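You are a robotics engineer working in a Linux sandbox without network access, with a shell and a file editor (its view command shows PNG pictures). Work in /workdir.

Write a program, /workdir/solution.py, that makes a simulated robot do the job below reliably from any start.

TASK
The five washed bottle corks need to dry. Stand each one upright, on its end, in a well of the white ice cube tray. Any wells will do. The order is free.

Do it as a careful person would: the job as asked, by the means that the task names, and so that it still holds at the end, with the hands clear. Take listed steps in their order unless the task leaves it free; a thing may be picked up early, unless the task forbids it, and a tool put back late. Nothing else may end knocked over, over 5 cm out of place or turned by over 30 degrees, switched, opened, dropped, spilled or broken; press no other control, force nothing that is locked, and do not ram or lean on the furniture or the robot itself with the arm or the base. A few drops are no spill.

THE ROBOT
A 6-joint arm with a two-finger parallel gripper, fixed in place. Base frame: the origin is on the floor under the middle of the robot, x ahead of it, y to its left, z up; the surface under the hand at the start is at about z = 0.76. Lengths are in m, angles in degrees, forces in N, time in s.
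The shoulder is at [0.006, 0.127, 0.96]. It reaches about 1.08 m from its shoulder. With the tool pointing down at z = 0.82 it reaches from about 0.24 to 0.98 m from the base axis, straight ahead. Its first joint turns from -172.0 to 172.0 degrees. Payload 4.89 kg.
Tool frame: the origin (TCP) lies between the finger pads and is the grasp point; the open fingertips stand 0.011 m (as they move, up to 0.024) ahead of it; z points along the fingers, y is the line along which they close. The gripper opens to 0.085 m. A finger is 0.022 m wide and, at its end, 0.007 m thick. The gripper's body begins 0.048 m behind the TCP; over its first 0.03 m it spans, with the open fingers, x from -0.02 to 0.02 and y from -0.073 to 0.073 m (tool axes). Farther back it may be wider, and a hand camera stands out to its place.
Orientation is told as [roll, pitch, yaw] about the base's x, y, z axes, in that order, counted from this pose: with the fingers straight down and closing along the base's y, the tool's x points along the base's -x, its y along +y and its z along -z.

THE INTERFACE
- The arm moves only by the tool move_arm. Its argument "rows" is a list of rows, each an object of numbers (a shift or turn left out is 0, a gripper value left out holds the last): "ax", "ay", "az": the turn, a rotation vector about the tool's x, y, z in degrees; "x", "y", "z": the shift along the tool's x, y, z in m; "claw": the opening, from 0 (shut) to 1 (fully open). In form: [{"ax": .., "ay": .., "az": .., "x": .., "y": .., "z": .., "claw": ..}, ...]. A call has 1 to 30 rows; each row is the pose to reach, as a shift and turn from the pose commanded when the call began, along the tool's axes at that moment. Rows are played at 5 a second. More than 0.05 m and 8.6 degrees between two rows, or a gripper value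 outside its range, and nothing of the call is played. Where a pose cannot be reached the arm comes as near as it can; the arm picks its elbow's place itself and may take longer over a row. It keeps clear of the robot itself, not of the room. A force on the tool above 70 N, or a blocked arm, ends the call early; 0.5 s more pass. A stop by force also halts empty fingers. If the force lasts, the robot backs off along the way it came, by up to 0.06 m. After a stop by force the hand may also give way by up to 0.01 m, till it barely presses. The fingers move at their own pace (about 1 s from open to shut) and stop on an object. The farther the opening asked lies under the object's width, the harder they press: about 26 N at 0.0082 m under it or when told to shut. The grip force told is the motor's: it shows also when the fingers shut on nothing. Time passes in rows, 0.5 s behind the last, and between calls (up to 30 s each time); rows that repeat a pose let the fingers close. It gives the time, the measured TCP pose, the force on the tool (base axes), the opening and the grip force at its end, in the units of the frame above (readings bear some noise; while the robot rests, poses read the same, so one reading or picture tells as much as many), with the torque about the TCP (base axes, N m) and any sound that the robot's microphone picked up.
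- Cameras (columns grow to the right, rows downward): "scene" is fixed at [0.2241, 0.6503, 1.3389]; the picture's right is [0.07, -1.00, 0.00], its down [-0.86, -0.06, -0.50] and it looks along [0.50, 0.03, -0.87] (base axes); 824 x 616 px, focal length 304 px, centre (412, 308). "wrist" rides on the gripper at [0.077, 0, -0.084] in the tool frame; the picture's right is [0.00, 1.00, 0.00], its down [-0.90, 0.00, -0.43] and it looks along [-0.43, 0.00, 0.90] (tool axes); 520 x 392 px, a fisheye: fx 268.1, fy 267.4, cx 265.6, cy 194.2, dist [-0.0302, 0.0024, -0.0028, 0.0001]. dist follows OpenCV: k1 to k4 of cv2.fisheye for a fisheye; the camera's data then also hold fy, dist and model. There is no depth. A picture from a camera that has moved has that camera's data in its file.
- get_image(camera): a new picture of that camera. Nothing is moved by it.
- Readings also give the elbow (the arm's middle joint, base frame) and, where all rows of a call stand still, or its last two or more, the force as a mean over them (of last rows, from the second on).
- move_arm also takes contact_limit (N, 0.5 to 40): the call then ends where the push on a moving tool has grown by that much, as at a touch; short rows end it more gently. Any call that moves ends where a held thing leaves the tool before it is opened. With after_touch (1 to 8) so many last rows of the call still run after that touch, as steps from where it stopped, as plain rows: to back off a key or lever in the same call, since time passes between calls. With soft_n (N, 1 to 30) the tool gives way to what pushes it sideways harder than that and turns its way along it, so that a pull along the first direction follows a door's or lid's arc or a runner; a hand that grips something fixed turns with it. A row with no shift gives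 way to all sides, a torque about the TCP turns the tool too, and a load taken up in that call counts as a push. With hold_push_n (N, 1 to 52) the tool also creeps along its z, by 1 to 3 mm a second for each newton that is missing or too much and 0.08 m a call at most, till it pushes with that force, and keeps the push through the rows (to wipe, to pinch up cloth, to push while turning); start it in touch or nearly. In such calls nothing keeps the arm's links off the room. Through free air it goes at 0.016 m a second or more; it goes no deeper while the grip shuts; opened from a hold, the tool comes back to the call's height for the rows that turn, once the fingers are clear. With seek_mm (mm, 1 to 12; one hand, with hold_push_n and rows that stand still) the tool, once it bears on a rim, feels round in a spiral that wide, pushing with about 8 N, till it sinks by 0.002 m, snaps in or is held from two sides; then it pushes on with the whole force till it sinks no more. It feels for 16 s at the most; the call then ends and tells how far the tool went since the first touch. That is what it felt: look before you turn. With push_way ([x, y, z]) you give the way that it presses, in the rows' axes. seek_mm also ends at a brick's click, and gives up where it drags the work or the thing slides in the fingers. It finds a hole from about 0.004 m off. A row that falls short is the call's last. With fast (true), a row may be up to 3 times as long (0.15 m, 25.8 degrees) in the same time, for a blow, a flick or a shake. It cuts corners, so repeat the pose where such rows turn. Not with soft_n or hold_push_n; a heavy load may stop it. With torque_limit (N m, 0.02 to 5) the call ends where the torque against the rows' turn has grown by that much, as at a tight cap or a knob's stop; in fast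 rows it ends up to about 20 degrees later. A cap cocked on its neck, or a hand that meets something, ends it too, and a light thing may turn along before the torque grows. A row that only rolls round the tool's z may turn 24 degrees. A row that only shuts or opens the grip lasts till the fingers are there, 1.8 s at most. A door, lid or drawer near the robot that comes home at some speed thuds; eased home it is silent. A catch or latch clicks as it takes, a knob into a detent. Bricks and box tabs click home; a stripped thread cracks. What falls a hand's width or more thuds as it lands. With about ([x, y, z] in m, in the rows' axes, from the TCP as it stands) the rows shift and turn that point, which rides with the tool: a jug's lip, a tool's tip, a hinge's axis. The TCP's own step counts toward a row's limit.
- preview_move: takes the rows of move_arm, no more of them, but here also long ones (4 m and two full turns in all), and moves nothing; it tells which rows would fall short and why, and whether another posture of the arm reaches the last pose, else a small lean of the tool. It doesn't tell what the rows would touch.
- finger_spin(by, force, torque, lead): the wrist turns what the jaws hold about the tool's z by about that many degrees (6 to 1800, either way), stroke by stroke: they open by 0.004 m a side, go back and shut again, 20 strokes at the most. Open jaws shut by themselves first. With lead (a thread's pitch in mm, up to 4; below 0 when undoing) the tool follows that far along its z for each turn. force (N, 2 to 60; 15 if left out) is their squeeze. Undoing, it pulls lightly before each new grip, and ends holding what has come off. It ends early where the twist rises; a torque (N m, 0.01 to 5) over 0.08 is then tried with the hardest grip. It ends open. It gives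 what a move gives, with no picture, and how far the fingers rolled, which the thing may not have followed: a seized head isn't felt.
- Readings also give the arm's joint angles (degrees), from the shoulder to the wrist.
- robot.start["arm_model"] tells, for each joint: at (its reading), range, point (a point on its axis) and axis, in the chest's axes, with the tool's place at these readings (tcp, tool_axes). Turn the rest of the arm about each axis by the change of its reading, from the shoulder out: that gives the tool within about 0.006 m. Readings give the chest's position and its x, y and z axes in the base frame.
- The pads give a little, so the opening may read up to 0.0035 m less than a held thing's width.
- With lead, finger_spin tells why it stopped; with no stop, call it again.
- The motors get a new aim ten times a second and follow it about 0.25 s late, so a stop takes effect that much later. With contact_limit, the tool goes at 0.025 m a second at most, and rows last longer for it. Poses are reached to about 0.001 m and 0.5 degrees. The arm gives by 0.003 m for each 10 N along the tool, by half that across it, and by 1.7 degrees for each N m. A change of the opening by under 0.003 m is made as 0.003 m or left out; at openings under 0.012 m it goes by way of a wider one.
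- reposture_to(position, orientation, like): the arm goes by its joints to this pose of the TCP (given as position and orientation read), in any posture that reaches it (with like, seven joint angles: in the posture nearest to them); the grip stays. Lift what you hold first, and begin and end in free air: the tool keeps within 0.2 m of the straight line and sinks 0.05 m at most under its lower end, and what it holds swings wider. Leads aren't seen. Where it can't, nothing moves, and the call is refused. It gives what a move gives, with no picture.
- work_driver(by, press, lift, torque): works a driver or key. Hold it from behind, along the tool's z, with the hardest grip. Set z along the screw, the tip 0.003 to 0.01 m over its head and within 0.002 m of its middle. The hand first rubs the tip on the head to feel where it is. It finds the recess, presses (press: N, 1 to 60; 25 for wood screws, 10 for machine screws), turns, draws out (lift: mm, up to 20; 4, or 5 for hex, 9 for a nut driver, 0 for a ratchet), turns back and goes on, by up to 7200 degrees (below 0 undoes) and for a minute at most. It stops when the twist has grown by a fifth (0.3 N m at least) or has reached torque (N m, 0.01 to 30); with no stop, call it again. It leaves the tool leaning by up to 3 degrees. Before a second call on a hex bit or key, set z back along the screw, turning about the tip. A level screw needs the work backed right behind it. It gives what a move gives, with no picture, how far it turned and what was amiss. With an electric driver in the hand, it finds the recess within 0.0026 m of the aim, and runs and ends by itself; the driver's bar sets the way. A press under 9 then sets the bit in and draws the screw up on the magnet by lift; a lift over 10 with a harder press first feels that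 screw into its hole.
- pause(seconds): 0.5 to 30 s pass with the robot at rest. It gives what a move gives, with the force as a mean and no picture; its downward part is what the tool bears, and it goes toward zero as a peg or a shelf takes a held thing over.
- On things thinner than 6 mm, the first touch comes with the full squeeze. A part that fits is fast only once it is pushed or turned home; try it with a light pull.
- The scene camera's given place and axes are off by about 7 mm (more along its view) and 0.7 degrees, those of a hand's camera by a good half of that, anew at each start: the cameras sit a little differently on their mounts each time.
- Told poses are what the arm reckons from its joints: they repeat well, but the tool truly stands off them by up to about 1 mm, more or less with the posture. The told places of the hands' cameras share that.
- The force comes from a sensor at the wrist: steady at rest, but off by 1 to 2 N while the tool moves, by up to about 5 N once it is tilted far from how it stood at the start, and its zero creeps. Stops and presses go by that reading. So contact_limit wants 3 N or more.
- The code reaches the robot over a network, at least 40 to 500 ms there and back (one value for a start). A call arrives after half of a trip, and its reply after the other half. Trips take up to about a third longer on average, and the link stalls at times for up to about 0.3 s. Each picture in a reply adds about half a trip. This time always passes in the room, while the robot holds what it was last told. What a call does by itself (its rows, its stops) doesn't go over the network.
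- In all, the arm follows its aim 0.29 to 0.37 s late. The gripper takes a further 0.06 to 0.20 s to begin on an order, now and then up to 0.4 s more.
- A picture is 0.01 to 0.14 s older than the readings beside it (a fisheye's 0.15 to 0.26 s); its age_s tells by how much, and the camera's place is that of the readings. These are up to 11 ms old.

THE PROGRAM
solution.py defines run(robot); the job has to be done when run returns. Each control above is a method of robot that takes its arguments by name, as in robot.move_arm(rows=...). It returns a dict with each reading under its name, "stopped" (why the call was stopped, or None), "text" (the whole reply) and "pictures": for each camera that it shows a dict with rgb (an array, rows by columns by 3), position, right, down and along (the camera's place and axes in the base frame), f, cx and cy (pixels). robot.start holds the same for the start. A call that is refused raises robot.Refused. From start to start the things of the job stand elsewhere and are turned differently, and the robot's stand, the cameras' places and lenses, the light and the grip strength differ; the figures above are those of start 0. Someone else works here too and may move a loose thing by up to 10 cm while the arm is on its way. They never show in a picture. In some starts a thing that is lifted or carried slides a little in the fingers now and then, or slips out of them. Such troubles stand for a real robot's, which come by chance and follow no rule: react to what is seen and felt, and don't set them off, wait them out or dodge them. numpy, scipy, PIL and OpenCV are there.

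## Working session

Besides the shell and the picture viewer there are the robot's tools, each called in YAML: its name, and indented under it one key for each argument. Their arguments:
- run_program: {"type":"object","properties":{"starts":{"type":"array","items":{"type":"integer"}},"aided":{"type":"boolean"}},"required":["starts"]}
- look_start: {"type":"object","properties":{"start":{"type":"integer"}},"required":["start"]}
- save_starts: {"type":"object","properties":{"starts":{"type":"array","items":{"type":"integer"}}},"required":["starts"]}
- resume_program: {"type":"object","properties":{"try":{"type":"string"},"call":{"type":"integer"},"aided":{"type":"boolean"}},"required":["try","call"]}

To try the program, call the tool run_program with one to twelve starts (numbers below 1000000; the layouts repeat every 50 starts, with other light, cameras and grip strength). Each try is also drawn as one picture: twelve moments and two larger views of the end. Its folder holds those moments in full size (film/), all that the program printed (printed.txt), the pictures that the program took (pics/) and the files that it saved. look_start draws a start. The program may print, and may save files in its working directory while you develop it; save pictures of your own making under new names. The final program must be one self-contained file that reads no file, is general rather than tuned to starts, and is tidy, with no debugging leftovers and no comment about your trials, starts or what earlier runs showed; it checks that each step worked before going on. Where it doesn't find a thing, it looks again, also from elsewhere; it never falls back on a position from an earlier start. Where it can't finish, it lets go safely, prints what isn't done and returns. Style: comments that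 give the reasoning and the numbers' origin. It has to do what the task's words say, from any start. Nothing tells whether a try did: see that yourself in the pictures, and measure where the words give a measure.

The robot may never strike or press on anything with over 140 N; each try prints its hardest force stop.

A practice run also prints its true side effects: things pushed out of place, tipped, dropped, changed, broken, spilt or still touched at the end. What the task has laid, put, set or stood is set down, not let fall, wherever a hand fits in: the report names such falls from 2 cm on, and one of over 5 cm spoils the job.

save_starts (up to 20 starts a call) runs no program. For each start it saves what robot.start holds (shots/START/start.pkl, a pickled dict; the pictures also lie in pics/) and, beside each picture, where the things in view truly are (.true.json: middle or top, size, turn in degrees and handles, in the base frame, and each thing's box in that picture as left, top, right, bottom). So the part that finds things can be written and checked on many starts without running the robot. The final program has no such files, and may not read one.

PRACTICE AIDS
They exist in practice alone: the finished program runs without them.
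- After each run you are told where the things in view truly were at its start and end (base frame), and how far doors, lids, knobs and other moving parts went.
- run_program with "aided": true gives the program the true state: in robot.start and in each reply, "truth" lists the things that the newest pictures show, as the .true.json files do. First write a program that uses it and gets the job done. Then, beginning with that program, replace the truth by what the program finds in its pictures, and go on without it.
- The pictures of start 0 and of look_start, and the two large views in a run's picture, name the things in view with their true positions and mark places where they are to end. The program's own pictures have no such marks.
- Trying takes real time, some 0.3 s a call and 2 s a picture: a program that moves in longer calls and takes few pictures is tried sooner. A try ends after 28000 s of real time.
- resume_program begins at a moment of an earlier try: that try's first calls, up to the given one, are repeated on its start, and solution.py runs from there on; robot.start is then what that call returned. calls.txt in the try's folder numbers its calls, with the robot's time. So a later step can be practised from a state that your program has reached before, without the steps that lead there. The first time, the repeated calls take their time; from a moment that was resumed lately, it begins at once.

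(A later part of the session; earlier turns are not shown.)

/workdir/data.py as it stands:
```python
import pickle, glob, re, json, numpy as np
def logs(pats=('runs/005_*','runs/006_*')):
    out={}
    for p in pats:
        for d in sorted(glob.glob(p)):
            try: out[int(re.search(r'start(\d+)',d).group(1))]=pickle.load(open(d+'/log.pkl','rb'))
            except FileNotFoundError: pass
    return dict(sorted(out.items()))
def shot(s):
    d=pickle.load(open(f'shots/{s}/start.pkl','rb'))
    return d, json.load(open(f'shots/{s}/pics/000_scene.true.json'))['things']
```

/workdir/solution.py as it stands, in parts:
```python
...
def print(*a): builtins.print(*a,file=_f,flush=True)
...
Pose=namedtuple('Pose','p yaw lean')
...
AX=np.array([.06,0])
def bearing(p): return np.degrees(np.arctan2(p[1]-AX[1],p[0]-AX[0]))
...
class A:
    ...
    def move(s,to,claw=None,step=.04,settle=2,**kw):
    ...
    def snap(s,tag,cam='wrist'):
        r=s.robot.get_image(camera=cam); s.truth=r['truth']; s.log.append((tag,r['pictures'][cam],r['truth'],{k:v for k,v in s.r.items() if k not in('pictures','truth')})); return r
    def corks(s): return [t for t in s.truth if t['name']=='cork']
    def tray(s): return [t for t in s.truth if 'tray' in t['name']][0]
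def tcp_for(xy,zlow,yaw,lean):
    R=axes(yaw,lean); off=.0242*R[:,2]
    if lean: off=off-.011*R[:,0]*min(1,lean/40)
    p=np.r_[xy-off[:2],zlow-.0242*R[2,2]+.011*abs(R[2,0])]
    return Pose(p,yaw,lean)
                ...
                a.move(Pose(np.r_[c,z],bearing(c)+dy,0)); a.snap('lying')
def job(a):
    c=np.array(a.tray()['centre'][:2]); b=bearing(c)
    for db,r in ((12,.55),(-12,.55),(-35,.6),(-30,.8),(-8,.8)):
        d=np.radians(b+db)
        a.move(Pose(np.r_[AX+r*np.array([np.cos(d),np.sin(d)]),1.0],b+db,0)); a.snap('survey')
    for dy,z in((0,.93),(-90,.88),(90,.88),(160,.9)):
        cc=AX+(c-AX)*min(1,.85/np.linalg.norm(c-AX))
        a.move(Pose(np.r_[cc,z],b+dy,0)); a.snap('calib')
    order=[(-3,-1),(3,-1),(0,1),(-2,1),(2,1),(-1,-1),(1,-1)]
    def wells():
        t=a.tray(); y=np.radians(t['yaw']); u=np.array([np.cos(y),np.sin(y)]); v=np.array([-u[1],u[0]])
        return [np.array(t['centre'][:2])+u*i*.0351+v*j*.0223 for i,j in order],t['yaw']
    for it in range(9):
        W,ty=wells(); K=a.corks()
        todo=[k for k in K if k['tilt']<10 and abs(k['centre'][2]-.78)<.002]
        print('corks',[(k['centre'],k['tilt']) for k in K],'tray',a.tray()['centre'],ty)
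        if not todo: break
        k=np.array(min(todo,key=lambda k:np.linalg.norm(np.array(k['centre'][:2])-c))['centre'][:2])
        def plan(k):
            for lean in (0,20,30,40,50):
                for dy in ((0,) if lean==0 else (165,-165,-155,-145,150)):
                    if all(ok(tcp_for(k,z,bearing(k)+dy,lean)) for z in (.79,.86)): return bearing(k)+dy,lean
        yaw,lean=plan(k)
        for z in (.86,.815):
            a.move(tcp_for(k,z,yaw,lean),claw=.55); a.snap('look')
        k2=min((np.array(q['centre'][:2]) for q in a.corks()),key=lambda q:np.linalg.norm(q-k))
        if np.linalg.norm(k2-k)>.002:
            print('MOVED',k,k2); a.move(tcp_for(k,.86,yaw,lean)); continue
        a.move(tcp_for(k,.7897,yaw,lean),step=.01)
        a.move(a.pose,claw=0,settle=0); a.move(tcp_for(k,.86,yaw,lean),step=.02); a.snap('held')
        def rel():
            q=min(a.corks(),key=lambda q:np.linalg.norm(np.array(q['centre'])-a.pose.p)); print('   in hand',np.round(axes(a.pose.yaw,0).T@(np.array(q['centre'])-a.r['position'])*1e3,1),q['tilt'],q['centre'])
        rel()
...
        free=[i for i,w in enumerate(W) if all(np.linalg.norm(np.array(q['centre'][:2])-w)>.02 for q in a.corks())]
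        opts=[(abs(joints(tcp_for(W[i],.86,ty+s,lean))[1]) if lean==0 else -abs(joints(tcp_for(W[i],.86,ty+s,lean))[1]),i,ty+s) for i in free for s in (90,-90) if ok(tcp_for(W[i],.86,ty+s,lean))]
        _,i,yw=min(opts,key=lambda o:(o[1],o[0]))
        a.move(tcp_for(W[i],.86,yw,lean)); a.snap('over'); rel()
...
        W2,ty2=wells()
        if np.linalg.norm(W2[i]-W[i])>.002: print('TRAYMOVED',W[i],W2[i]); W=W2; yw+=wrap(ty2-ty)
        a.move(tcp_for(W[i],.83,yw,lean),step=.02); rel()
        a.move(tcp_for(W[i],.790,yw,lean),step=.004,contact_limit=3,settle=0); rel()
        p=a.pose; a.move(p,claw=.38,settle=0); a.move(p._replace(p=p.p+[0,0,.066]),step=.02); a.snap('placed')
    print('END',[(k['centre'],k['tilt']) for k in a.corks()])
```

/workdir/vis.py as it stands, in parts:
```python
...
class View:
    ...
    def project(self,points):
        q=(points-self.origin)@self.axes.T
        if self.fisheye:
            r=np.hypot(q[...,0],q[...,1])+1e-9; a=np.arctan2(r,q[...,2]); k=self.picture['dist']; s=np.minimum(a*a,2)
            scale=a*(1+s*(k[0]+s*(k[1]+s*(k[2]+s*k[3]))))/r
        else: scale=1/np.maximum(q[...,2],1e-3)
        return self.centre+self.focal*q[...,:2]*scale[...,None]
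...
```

```bash
cd /workdir; cp solution.py aided.py; python3 - <<'EOF'
s=open('aided.py').read()
s=s[:s.index("def job(a):")]+'''def job(a):
    c=np.array(a.tray()['centre'][:2]); b=bearing(c); rng=np.random.default_rng(int(c[0]*1e3))
    for dy,z in((0,.93),(-90,.88),(90,.88),(160,.9)):
        a.move(Pose(np.r_[c,z],b+dy,0)); a.snap('calib')
    def frame():
        t=a.tray(); y=np.radians(t['yaw']); u=np.array([np.cos(y),np.sin(y)]); return np.array(t['centre'][:2]),u,np.array([-u[1],u[0]]),t['yaw']
    def pick(n):
        for _ in range(4):
            k=np.array(a.corks()[n]['centre']); 
            a.move(tcp_for(k[:2],.86,bearing(k),0),claw=.45); a.move(tcp_for(k[:2],.82,bearing(k),0))
            if np.linalg.norm(k-a.corks()[n]['centre'])>.002: continue
            a.move(tcp_for(k[:2],k[2]+.0095,bearing(k),0),step=.01); a.move(a.pose,claw=0,settle=0); a.move(tcp_for(k[:2],.86,bearing(k),0),step=.02)
            if a.r['gripper_width']>.015: return k
    near=[n for n,k in enumerate(a.corks()) if np.linalg.norm(np.array(k['centre'][:2])-AX)<.85]
    if abs(c[0]-.407)<.002:
      for du,dv in((2,0),(3,0),(4,0),(0,5),(0,7),(0,9),(3,6)):
        pick(near[0]); t,u,v,ty=frame(); w=t+v*.0222+u*du*1e-3+v*dv*1e-3; yw=ty-90
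        a.move(tcp_for(w,.86,yw,0)); a.move(tcp_for(w,.83,yw,0)); a.move(tcp_for(w,.790,yw,0),step=.004,contact_limit=3,settle=0); z=a.pose.p[2]
        a.move(a.pose,claw=.38,settle=0); a.move(tcp_for(w,.86,yw,0),step=.02); a.snap('offset')
        k=a.corks()[near[0]]; t2,u,v,ty=frame(); d=np.array(k['centre'][:2])-t2
        print('OFFSET',du,dv,'stop',z,'ends',round(d@u*1e3,1),round(d@v*1e3-22.2,1),k['centre'][2],k['tilt'],'tray moved',(t2-t).round(3))
        if k['tilt']>15 or k['centre'][2]>.79: near.pop(0)
      return
    for i,n in enumerate(near):
        k=pick(n); t,u,v,ty=frame()
        if i<2:
            w=k[:2]+.3*(np.array([.5,.45])-k[:2]); a.move(tcp_for(w,.83,bearing(w),0)); a.move(Pose(np.r_[w,.825],bearing(w)+rng.uniform(-60,60),-35))
        else:
            w=t+u*(i-3)*.085+u*rng.uniform(-.015,.015)+v*rng.uniform(-.025,.025); a.move(Pose(np.r_[w,.885],bearing(w)+rng.uniform(-60,60),-rng.uniform(0,35)))
        a.move(a.pose,claw=.6,settle=5); a.move(a.pose._replace(p=a.pose.p+[0,0,.08]))
        print('DROPPED',a.corks()[n])
    for k in a.corks():
        if k['tilt']>10 and k['centre'][2]>.7:
            c=np.array(k['centre'][:2]); c=AX+(c-AX)*min(1,.85/np.linalg.norm(c-AX))
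            for dy,z in((0,1.0),(-60,.89),(60,.89)):
                a.move(Pose(np.r_[c,z],bearing(c)+dy,0),claw=1); a.snap('lying')
    print('END',a.corks())
'''
open('solution.py','w').write(s)
EOF
```

```text
(no output)
```

run_program:
  starts: [6,12,11,22,29,36]
  aided: true

```text
start 6: the program ran to its end; ended at 207 s after 87 calls; force stops 0; side effects: none; picture: runs/007_start6/film.png
truly, at the start (base frame, m): cork middle [0.667, 0.521, 0.78], turned 108.0 degrees; ice cube tray middle [0.407, 0.602, 0.776], turned -176.0 degrees; cork middle [0.475, 0.385, 0.78], turned -89.0 degrees; cork middle [0.67, 0.39, 0.78], turned 34.0 degrees; cork middle [0.588, 0.518, 0.78], turned -16.0 degrees; cork middle [0.408, 0.486, 0.78], turned -58.0 degrees
truly, at the end (base frame, m): cork middle [0.407, 0.559, 0.784], turned 22.0 degrees; ice cube tray middle [0.408, 0.582, 0.776], turned -176.0 degrees; cork middle [0.475, 0.385, 0.78], turned -89.0 degrees; cork middle [0.67, 0.39, 0.78], turned 34.0 degrees; cork middle [0.588, 0.518, 0.78], turned -16.0 degrees; cork middle [0.408, 0.486, 0.78], turned -58.0 degrees; round loaf middle [0.5, 0.85, 0.812], turned -90.0 degrees; spoon middle [0.27, 0.86, 0.764], turned 0.0 degrees

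start 12: the program ran to its end; ended at 177 s after 79 calls; force stops 0; side effects: cork tipped; cork tipped; cork was dropped, not set down; cork was dropped, not set down; cork was let fall 6 cm into its place; cork was let fall 7 cm into its place; picture: runs/007_start12/film.png
truly, at the start (base frame, m): cork middle [0.596, 0.503, 0.78], turned -142.0 degrees; ice cube tray middle [0.365, 0.634, 0.776], turned 165.0 degrees; cork middle [0.746, 0.471, 0.78], turned -119.0 degrees; cork middle [0.658, 0.457, 0.78], turned 57.0 degrees; cork middle [0.56, 0.459, 0.78], turned -4.0 degrees; cork middle [0.354, 0.355, 0.78], turned 179.0 degrees
truly, at the end (base frame, m): cork middle [0.575, 0.511, 0.78], turned -104.0 degrees; ice cube tray middle [0.365, 0.634, 0.776], turned 165.0 degrees; cork middle [0.683, 0.489, 0.78], turned -79.0 degrees; cork middle [0.658, 0.46, 0.771], turned 128.0 degrees; cork middle [0.404, 0.643, 0.784], turned 6.0 degrees; cork middle [0.299, 0.671, 0.784], turned -139.0 degrees; round loaf middle [0.5, 0.85, 0.812], turned -90.0 degrees; spoon middle [0.27, 0.86, 0.764], turned 0.0 degrees; breakfast bowl middle [0.27, 0.98, 0.792], turned 23.0 degrees; cider cup middle [0.773, 0.79, 0.789], turned -127.0 degrees; jam jar middle [0.57, 1.04, 0.809], turned -24.0 degrees

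start 11: the program ran to its end; ended at 93 s after 36 calls; force stops 0; side effects: cork was dropped, not set down; cork was let fall 6 cm into its place; picture: runs/007_start11/film.png
truly, at the start (base frame, m): cork middle [0.713, 0.625, 0.78], turned 170.0 degrees; ice cube tray middle [0.309, 0.652, 0.776], turned 1.0 degrees; cork middle [0.604, 0.508, 0.78], turned -14.0 degrees; cork middle [0.562, 0.686, 0.78], turned -76.0 degrees; cork middle [0.672, 0.402, 0.78], turned -7.0 degrees; cork middle [0.192, 0.484, 0.78], turned -112.0 degrees
truly, at the end (base frame, m): cork middle [0.713, 0.625, 0.78], turned 170.0 degrees; ice cube tray middle [0.309, 0.652, 0.776], turned 2.0 degrees; cork middle [0.594, 0.496, 0.78], turned -47.0 degrees; cork middle [0.562, 0.686, 0.78], turned -76.0 degrees; cork middle [0.645, 0.408, 0.78], turned -47.0 degrees; cork middle [0.235, 0.668, 0.784], turned 164.0 degrees; spoon middle [0.27, 0.86, 0.764], turned 0.0 degrees; round loaf middle [0.5, 0.85, 0.812], turned -90.0 degrees; breakfast bowl middle [0.27, 0.98, 0.792], turned 23.0 degrees

start 22: the program ran to its end; ended at 149 s after 64 calls; force stops 0; side effects: cork tipped; cork was dropped, not set down; cork was dropped, not set down; cork was let fall 6 cm into its place; cork was let fall 3 cm into its place; cork was let fall 6 cm into its place; picture: runs/007_start22/film.png
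truly, at the start (base frame, m): cork middle [0.716, 0.354, 0.78], turned 53.0 degrees; ice cube tray middle [0.481, 0.559, 0.776], turned -74.0 degrees; cork middle [0.665, 0.529, 0.78], turned -96.0 degrees; cork middle [0.662, 0.577, 0.78], turned -180.0 degrees; cork middle [0.492, 0.384, 0.78], turned 43.0 degrees; cork middle [0.267, 0.311, 0.78], turned 145.0 degrees
truly, at the end (base frame, m): cork middle [0.658, 0.403, 0.78], turned 102.0 degrees; ice cube tray middle [0.481, 0.559, 0.776], turned -74.0 degrees; cork middle [0.626, 0.526, 0.78], turned -85.0 degrees; cork middle [0.472, 0.669, 0.787], turned -162.0 degrees; cork middle [0.482, 0.572, 0.812], turned 63.0 degrees; cork middle [0.527, 0.496, 0.786], turned 106.0 degrees; round loaf middle [0.5, 0.85, 0.812], turned -90.0 degrees; cider cup middle [0.773, 0.79, 0.789], turned -127.0 degrees

start 29: the program ran to its end; ended at 169 s after 72 calls; force stops 0; side effects: cork tipped; cork tipped; cork tipped; cork was dropped, not set down; cork was dropped, not set down; cork was dropped, not set down; picture: runs/007_start29/film.png
truly, at the start (base frame, m): cork middle [0.761, 0.446, 0.78], turned -116.0 degrees; ice cube tray middle [0.419, 0.586, 0.776], turned 4.0 degrees; cork middle [0.668, 0.446, 0.78], turned 114.0 degrees; cork middle [0.68, 0.581, 0.78], turned 47.0 degrees; cork middle [0.271, 0.372, 0.78], turned 98.0 degrees; cork middle [0.473, 0.412, 0.78], turned 163.0 degrees
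truly, at the end (base frame, m): cork middle [0.673, 0.507, 0.78], turned -91.0 degrees; ice cube tray middle [0.419, 0.586, 0.776], turned 4.0 degrees; cork middle [0.623, 0.471, 0.78], turned 145.0 degrees; cork middle [0.348, 0.602, 0.784], turned -101.0 degrees; cork middle [0.453, 0.614, 0.786], turned 68.0 degrees; cork middle [0.533, 0.571, 0.787], turned 168.0 degrees; round loaf middle [0.45, 0.85, 0.812], turned -90.0 degrees; cider cup middle [0.723, 0.791, 0.789], turned -127.0 degrees; spoon middle [0.22, 0.86, 0.764], turned 0.0 degrees

start 36: the program ran to its end; ended at 138 s after 58 calls; force stops 0; side effects: cork tipped; cork was dropped, not set down; cork was dropped, not set down; cork was dropped, not set down; cork was let fall 7 cm into its place; cork was let fall 7 cm into its place; picture: runs/007_start36/film.png
truly, at the start (base frame, m): cork middle [0.75, 0.484, 0.78], turned 81.0 degrees; ice cube tray middle [0.401, 0.563, 0.776], turned -13.0 degrees; cork middle [0.572, 0.396, 0.78], turned 38.0 degrees; cork middle [0.361, 0.269, 0.78], turned -78.0 degrees; cork middle [0.412, 0.348, 0.78], turned -103.0 degrees; cork middle [0.324, 0.447, 0.78], turned 0.0 degrees
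truly, at the end (base frame, m): cork middle [0.686, 0.494, 0.78], turned 103.0 degrees; ice cube tray middle [0.401, 0.563, 0.776], turned -13.0 degrees; cork middle [0.577, 0.424, 0.78], turned 27.0 degrees; cork middle [0.302, 0.607, 0.784], turned 6.0 degrees; cork middle [0.441, 0.673, 0.771], turned 12.0 degrees; cork middle [0.509, 0.562, 0.784], turned -69.0 degrees; round loaf middle [0.45, 0.8, 0.812], turned -90.0 degrees; spoon middle [0.22, 0.81, 0.764], turned 0.0 degrees; cider cup middle [0.723, 0.741, 0.789], turned -127.0 degrees; jam jar middle [0.52, 0.99, 0.809], turned -24.0 degrees; breakfast bowl middle [0.22, 0.93, 0.792], turned 23.0 degrees
```

```bash
cd /workdir; grep -h OFFSET runs/007_start6/trace.txt; python3 -c "
import numpy as np, cv2
from data import *; from geo0 import *
t=[]
for s,L in logs(['runs/007_*']).items():
    print(s,[(k['centre'],k['tilt'],k['size'],k['foot_top_z']) for k in L[-1][2] if k['name']=='cork' and k['tilt']>3])
    for tag,c,T,r in L:
        if tag=='lying':
            k=min((k['centre'] for k in T if k['name']=='cork'),key=lambda k:np.linalg.norm(np.array(k)[:2]-r['position'][:2]))
            uv=project(c,np.array(k)); t.append(cv2.resize(cv2.getRectSubPix(np.ascontiguousarray(c['rgb'][...,::-1]),(100,100),tuple(map(float,uv))),(150,150),interpolation=cv2.INTER_CUBIC))
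while len(t)%9: t.append(t[0]*0)
cv2.imwrite('my/a.png',np.vstack([np.hstack(t[i:i+9]) for i in range(0,len(t),9)]))
a=shot(17)[0]['pictures']['scene']['rgb'][60:300,250:490,::-1]; b=shot(22)[0]['pictures']['scene']['rgb'][120:360,490:730,::-1]; c=shot(21)[0]['pictures']['scene']['rgb'][80:320,530:770,::-1]
cv2.imwrite('my/b.png',cv2.resize((255*(np.hstack([a,b,c])/255)**.6).astype(np.uint8),None,fx=2,fy=2))
"
```

```text
OFFSET 2 0 stop 0.8181 ends 2.6 0.7 0.784 0 tray moved [0. 0.]
OFFSET 3 0 stop 0.8191 ends 3.5 -0.4 0.784 0 tray moved [0. 0.]
OFFSET 4 0 stop 0.8457 ends 3.6 0.6 0.784 0 tray moved [0. 0.]
OFFSET 0 5 stop 0.8178 ends -0.4 0.9 0.784 0 tray moved [ 0.    -0.004]
OFFSET 0 7 stop 0.8183 ends 0.7 1.8 0.784 0 tray moved [ 0.001 -0.005]
OFFSET 0 9 stop 0.8177 ends -0.3 1.9 0.784 0 tray moved [ 0.    -0.007]
OFFSET 3 6 stop 0.8171 ends 2.6 0.7 0.784 0 tray moved [ 0.    -0.004]
6 []
11 []
12 [([0.658, 0.46, 0.771], 90, [0.023, 0.022, 0.04], [0.757, 0.785]), ([0.404, 0.643, 0.784], 180, [0.023, 0.022, 0.04], [0.764, 0.804])]
22 [([0.472, 0.669, 0.787], 24, [0.023, 0.022, 0.04], [0.763, 0.811]), ([0.527, 0.496, 0.786], 40, [0.023, 0.022, 0.04], [0.764, 0.809])]
29 [([0.348, 0.602, 0.784], 180, [0.023, 0.022, 0.04], [0.764, 0.804]), ([0.453, 0.614, 0.786], 43, [0.023, 0.022, 0.04], [0.761, 0.811]), ([0.533, 0.571, 0.787], 39, [0.023, 0.022, 0.04], [0.762, 0.812])]
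36 [([0.441, 0.673, 0.771], 90, [0.023, 0.022, 0.04], [0.76, 0.782])]
```

View /workdir/my/a.png

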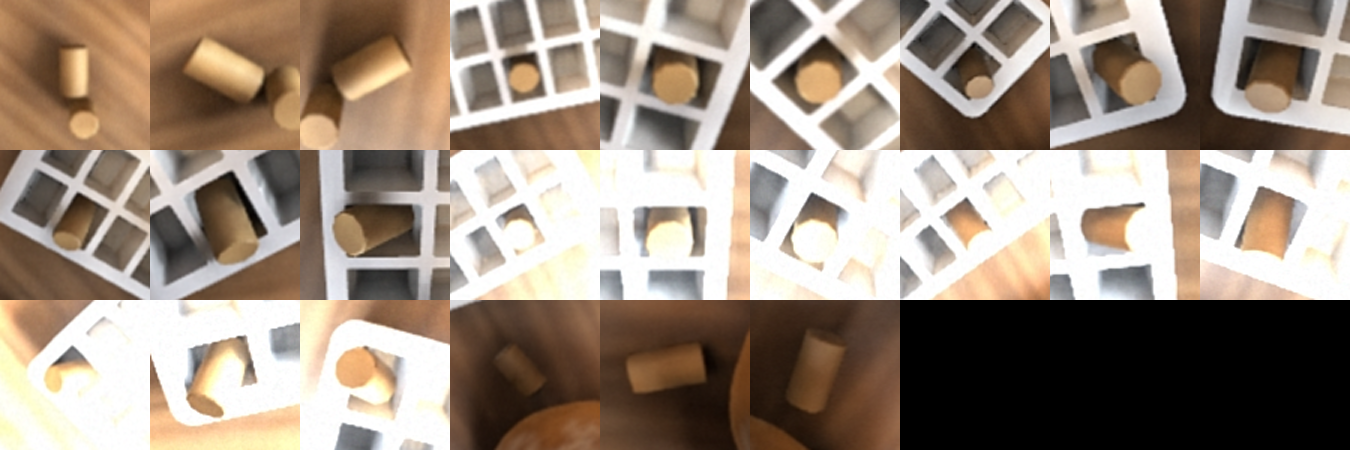

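View /workdir/my/b.png

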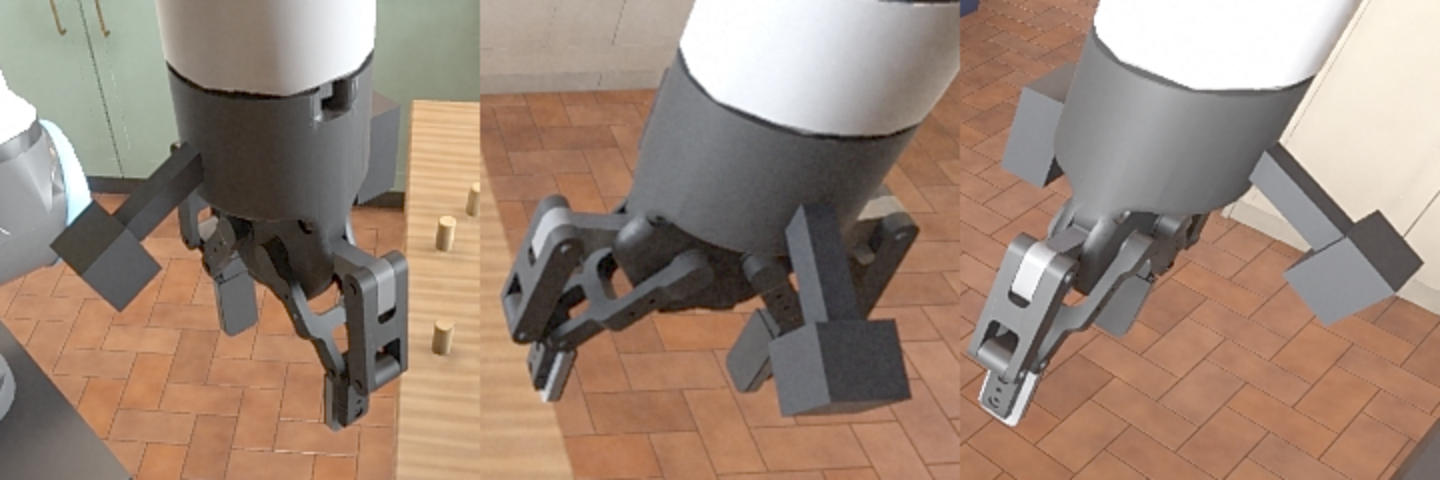

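```bash
cd /workdir; python3 -c "
import numpy as np, cv2
from data import *
print([(s,round(float((shot(s)[0]['pictures']['wrist']['rgb'][:230,:,0]>250).mean()),2)) for s in range(40)])
L=logs(['runs/007_*'])
t=[L[29][i][1]['rgb'][...,::-1] for i in (0,1,3,4,7,11)]+[shot(s)[0]['pictures']['wrist']['rgb'][...,::-1] for s in (29,25,33)]
cv2.imwrite('my/a.png',np.vstack([np.hstack(t[i:i+3]) for i in range(0,len(t),3)]))
"
```

```text
[(0, 0.02), (1, 0.08), (2, 0.02), (3, 0.01), (4, 0.01), (5, 0.0), (6, 0.0), (7, 0.0), (8, 0.0), (9, 0.01), (10, 0.01), (11, 0.0), (12, 0.05), (13, 0.0), (14, 0.05), (15, 0.0), (16, 0.06), (17, 0.0), (18, 0.0), (19, 0.05), (20, 0.0), (21, 0.02), (22, 0.01), (23, 0.01), (24, 0.0), (25, 0.01), (26, 0.0), (27, 0.0), (28, 0.03), (29, 0.8), (30, 0.01), (31, 0.0), (32, 0.0), (33, 0.11), (34, 0.25), (35, 0.0), (36, 0.0), (37, 0.0), (38, 0.0), (39, 0.0)]
```

View /workdir/my/a.png

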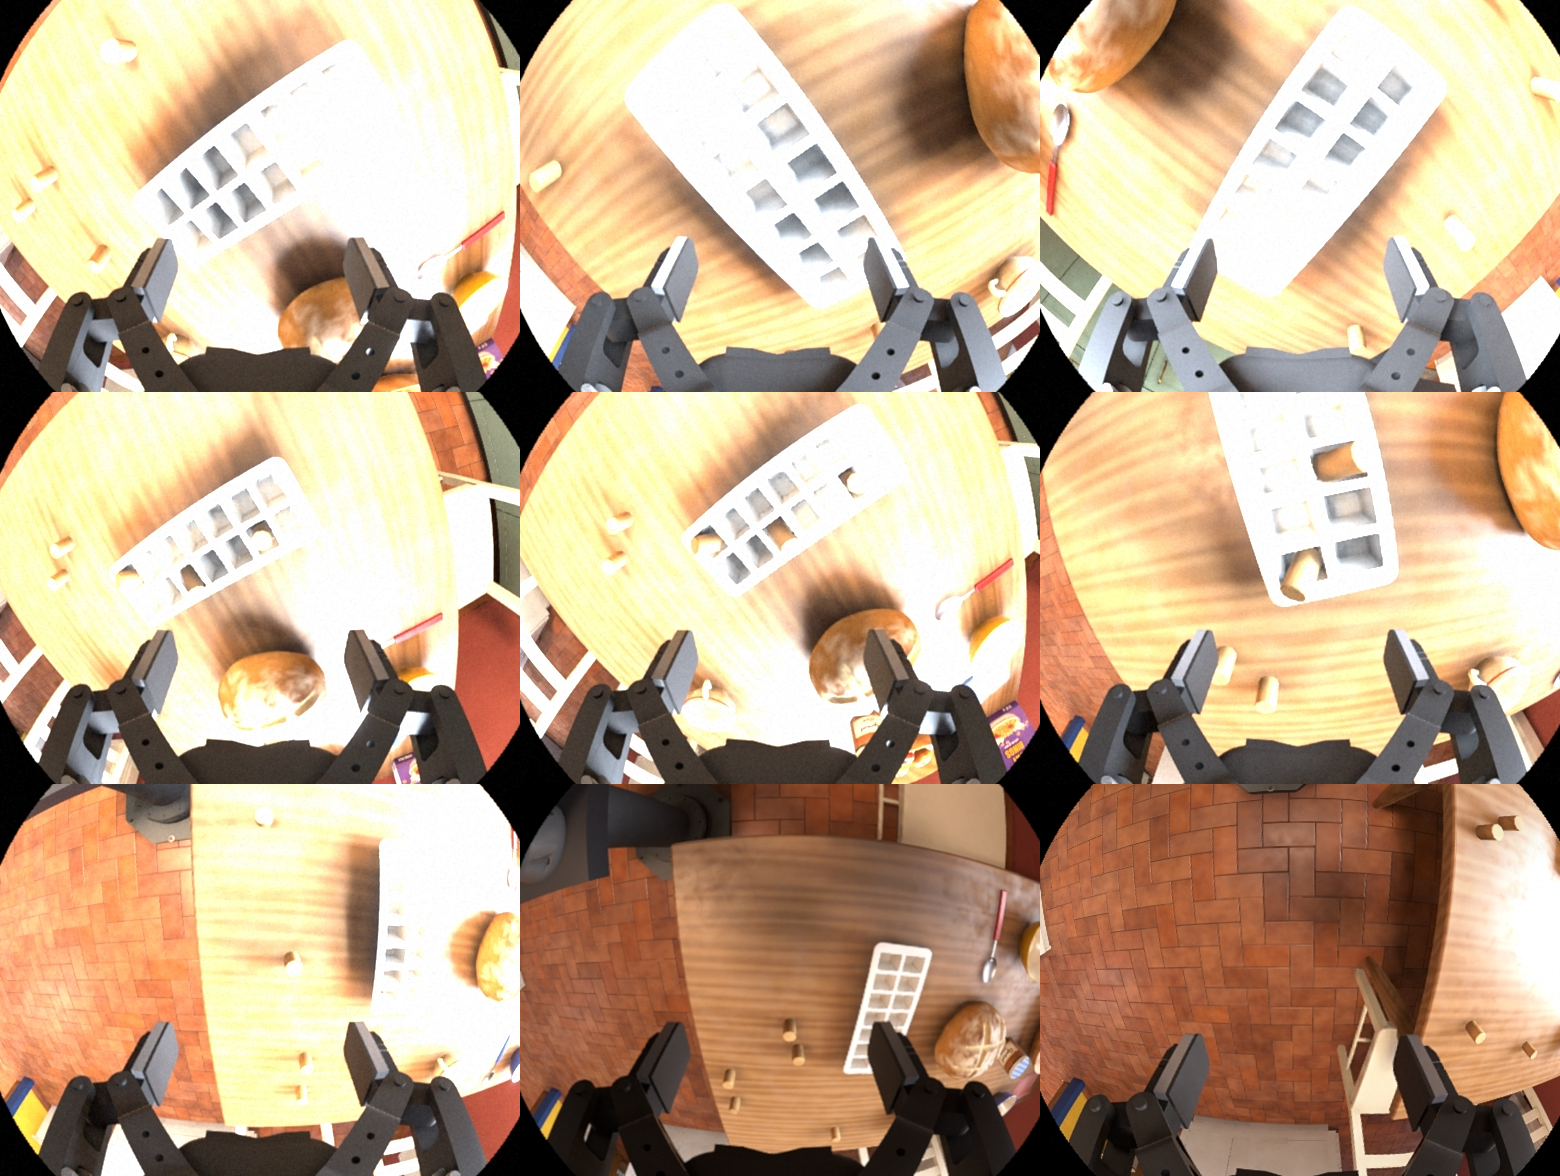

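```bash
cd /workdir && ls && cat aided.py
```

```text
aided.py
data.py
geo0.py
my
pics
runs
shots
solution.py
start0
t1.py
t2.py
t3.py
t4.py
vis.py
import numpy as np, pickle, time
from collections import namedtuple
from scipy.spatial.transform import Rotation as Rot
import builtins
_f=open('trace.txt','w')
def print(*a): builtins.print(*a,file=_f,flush=True)
DOWN=np.diag([-1.,1,-1])
Pose=namedtuple('Pose','p yaw lean')
def wrap(a): return (a+180)%360-180
def axes(yaw,lean): return Rot.from_euler('ZY',[yaw,lean],degrees=True).as_matrix()@DOWN
AX=np.array([.06,0])
def bearing(p): return np.degrees(np.arctan2(p[1]-AX[1],p[0]-AX[0]))
def joints(pose):
    R=axes(pose.yaw,pose.lean); c=pose.p-.242*R[:,2]-[AX[0],AX[1],.96]
    rho=np.hypot(c[0],c[1]); j1=np.arctan2(c[1],c[0])-np.arcsin(min(1,.134/rho))
    m=np.array([-np.sin(j1),np.cos(j1),0]); a=np.cross(R[:,2],m); n=np.linalg.norm(a); a/=n
    span=np.linalg.norm(c-.134*m-.1*a)
    j6=np.degrees(np.arctan2(a@R[:,1],-a@R[:,0]))
    return span,j6,n
def ok(pose):
    s,j6,n=joints(pose); return .25<s<.806 and abs(j6)<168 and n>.5
class A:
    def __init__(s,robot):
        s.robot=robot; s.r=robot.start; s.log=[]; s.pose=Pose(np.array(s.r['position']),s.r['orientation'][2],0.); s.truth=robot.start['truth']
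    def move(s,to,claw=None,step=.04,settle=2,**kw):
        p0=np.array(s.r['position']); Ra=Rot.from_euler('xyz',s.r['orientation'],degrees=True).as_matrix()@DOWN
        a=s.pose; dy=wrap(to.yaw-a.yaw)
        dj=joints(to)[1]-joints(a)[1]; db=wrap(bearing(to.p)-bearing(a.p))
        dy+=360*round((db-dj-dy)/360)
        Q=[]
        for k in np.linspace(0,1,121):
            q=Pose(p0+(to.p-p0)*k,a.yaw+dy*k,a.lean+(to.lean-a.lean)*k)
            while joints(q)[0]>.81: q=q._replace(p=q.p-.001*np.r_[np.cos(np.radians(bearing(q.p))),np.sin(np.radians(bearing(q.p))),0])
            Q.append(np.r_[q.p,q.yaw,q.lean])
        Q=np.array(Q); d=np.diff(Q,axis=0); L=np.r_[0,np.cumsum(np.maximum(np.linalg.norm(d[:,:3],axis=1)/step,np.linalg.norm(d[:,3:],axis=1)/8)+1e-9)]
        n=int(np.ceil(1.5*L[-1]))
        t=np.arange(1,n+1)/n; t=t*t*(3-2*t); t=np.r_[t,np.ones(settle)]
        Q=np.array([np.interp(t*L[-1],L,c) for c in Q.T]).T
        P=[(q[:3],axes(q[3],q[4])) for q in Q]
        for i in range(0,len(P),30):
            rows=[dict(zip(('x','y','z','ax','ay','az'),map(float,np.r_[Ra.T@(p-p0),Rot.from_matrix(Ra.T@R).as_rotvec(degrees=True)]))) for p,R in P[i:i+30]]
            if claw is not None:
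                for r in rows: r['claw']=claw
            s.r=r=s.robot.move_arm(rows=rows,**kw); p0,Ra=P[i:i+30][-1]
            if r['stopped']: break
        s.pose=to if not r['stopped'] else Pose(np.array(r['position']),to.yaw,to.lean)
        s.truth=r['truth']
        print('t',r['time'],'want',np.round(to.p,4),round(wrap(to.yaw),1),to.lean,'err',np.round((r['position']-to.p)*1e3,1),r['orientation'],'j6',r['joint angles'][-1],round(joints(to)[1],1),'F',r['ft_force'],'w',r['gripper_width'],r['grip_force'],r['stopped'] or '',[l for l in r['text'].split('\n') if 'short' in l or 'sound' in l or 'heard' in l] or '')
        return r
    def snap(s,tag,cam='wrist'):
        r=s.robot.get_image(camera=cam); s.truth=r['truth']; s.log.append((tag,r['pictures'][cam],r['truth'],{k:v for k,v in s.r.items() if k not in('pictures','truth')})); return r
    def corks(s): return [t for t in s.truth if t['name']=='cork']
    def tray(s): return [t for t in s.truth if 'tray' in t['name']][0]
def tcp_for(xy,zlow,yaw,lean):
    R=axes(yaw,lean); off=.0242*R[:,2]
    if lean: off=off-.011*R[:,0]*min(1,lean/40)
    p=np.r_[xy-off[:2],zlow-.0242*R[2,2]+.011*abs(R[2,0])]
    return Pose(p,yaw,lean)
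def run(robot):
    a=A(robot)
    try: job(a)
    finally: pickle.dump(a.log,open('log.pkl','wb'))
def lost(a):
    a.move(a.pose._replace(p=a.pose.p+[0,0,.05]),claw=.55); a.snap('lost'); a.snap('lost','scene')
    print('AFTERLOST',a.corks())
    for k in a.corks():
        if k['tilt']>10 and k['centre'][2]>.7:
            c=np.array(k['centre'][:2]); c=AX+(c-AX)*min(1,.85/np.linalg.norm(c-AX))
            for dy,z in((0,.93),(-70,.88),(70,.88)):
                a.move(Pose(np.r_[c,z],bearing(c)+dy,0)); a.snap('lying')
def job(a):
    c=np.array(a.tray()['centre'][:2]); b=bearing(c)
    for db,r in ((12,.55),(-12,.55),(-35,.6),(-30,.8),(-8,.8)):
        d=np.radians(b+db)
        a.move(Pose(np.r_[AX+r*np.array([np.cos(d),np.sin(d)]),1.0],b+db,0)); a.snap('survey')
    for dy,z in((0,.93),(-90,.88),(90,.88),(160,.9)):
        cc=AX+(c-AX)*min(1,.85/np.linalg.norm(c-AX))
        a.move(Pose(np.r_[cc,z],b+dy,0)); a.snap('calib')
    order=[(-3,-1),(3,-1),(0,1),(-2,1),(2,1),(-1,-1),(1,-1)]
    def wells():
        t=a.tray(); y=np.radians(t['yaw']); u=np.array([np.cos(y),np.sin(y)]); v=np.array([-u[1],u[0]])
        return [np.array(t['centre'][:2])+u*i*.0351+v*j*.0223 for i,j in order],t['yaw']
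    for it in range(9):
        W,ty=wells(); K=a.corks()
        todo=[k for k in K if k['tilt']<10 and abs(k['centre'][2]-.78)<.002]
        print('corks',[(k['centre'],k['tilt']) for k in K],'tray',a.tray()['centre'],ty)
        if not todo: break
        k=np.array(min(todo,key=lambda k:np.linalg.norm(np.array(k['centre'][:2])-c))['centre'][:2])
        def plan(k):
            for lean in (0,20,30,40,50):
                for dy in ((0,) if lean==0 else (165,-165,-155,-145,150)):
                    if all(ok(tcp_for(k,z,bearing(k)+dy,lean)) for z in (.79,.86)): return bearing(k)+dy,lean
        yaw,lean=plan(k)
        for z in (.86,.815):
            a.move(tcp_for(k,z,yaw,lean),claw=.55); a.snap('look')
        k2=min((np.array(q['centre'][:2]) for q in a.corks()),key=lambda q:np.linalg.norm(q-k))
        if np.linalg.norm(k2-k)>.002:
            print('MOVED',k,k2); a.move(tcp_for(k,.86,yaw,lean)); continue
        a.move(tcp_for(k,.7897,yaw,lean),step=.01)
        a.move(a.pose,claw=0,settle=0); a.move(tcp_for(k,.86,yaw,lean),step=.02); a.snap('held')
        def rel():
            q=min(a.corks(),key=lambda q:np.linalg.norm(np.array(q['centre'])-a.pose.p)); print('   in hand',np.round(axes(a.pose.yaw,0).T@(np.array(q['centre'])-a.r['position'])*1e3,1),q['tilt'],q['centre'])
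        rel()
        if a.r['gripper_width']<.015 or a.r['stopped']: print('LOST',a.r['text']); lost(a); continue
        free=[i for i,w in enumerate(W) if all(np.linalg.norm(np.array(q['centre'][:2])-w)>.02 for q in a.corks())]
        opts=[(abs(joints(tcp_for(W[i],.86,ty+s,lean))[1]) if lean==0 else -abs(joints(tcp_for(W[i],.86,ty+s,lean))[1]),i,ty+s) for i in free for s in (90,-90) if ok(tcp_for(W[i],.86,ty+s,lean))]
        _,i,yw=min(opts,key=lambda o:(o[1],o[0]))
        a.move(tcp_for(W[i],.86,yw,lean)); a.snap('over'); rel()
        if a.r['gripper_width']<.015 or a.r['stopped']: print('LOST',a.r['text']); lost(a); continue
        W2,ty2=wells()
        if np.linalg.norm(W2[i]-W[i])>.002: print('TRAYMOVED',W[i],W2[i]); W=W2; yw+=wrap(ty2-ty)
        a.move(tcp_for(W[i],.83,yw,lean),step=.02); rel()
        a.move(tcp_for(W[i],.790,yw,lean),step=.004,contact_limit=3,settle=0); rel()
        p=a.pose; a.move(p,claw=.38,settle=0); a.move(p._replace(p=p.p+[0,0,.066]),step=.02); a.snap('placed')
    print('END',[(k['centre'],k['tilt']) for k in a.corks()])
```

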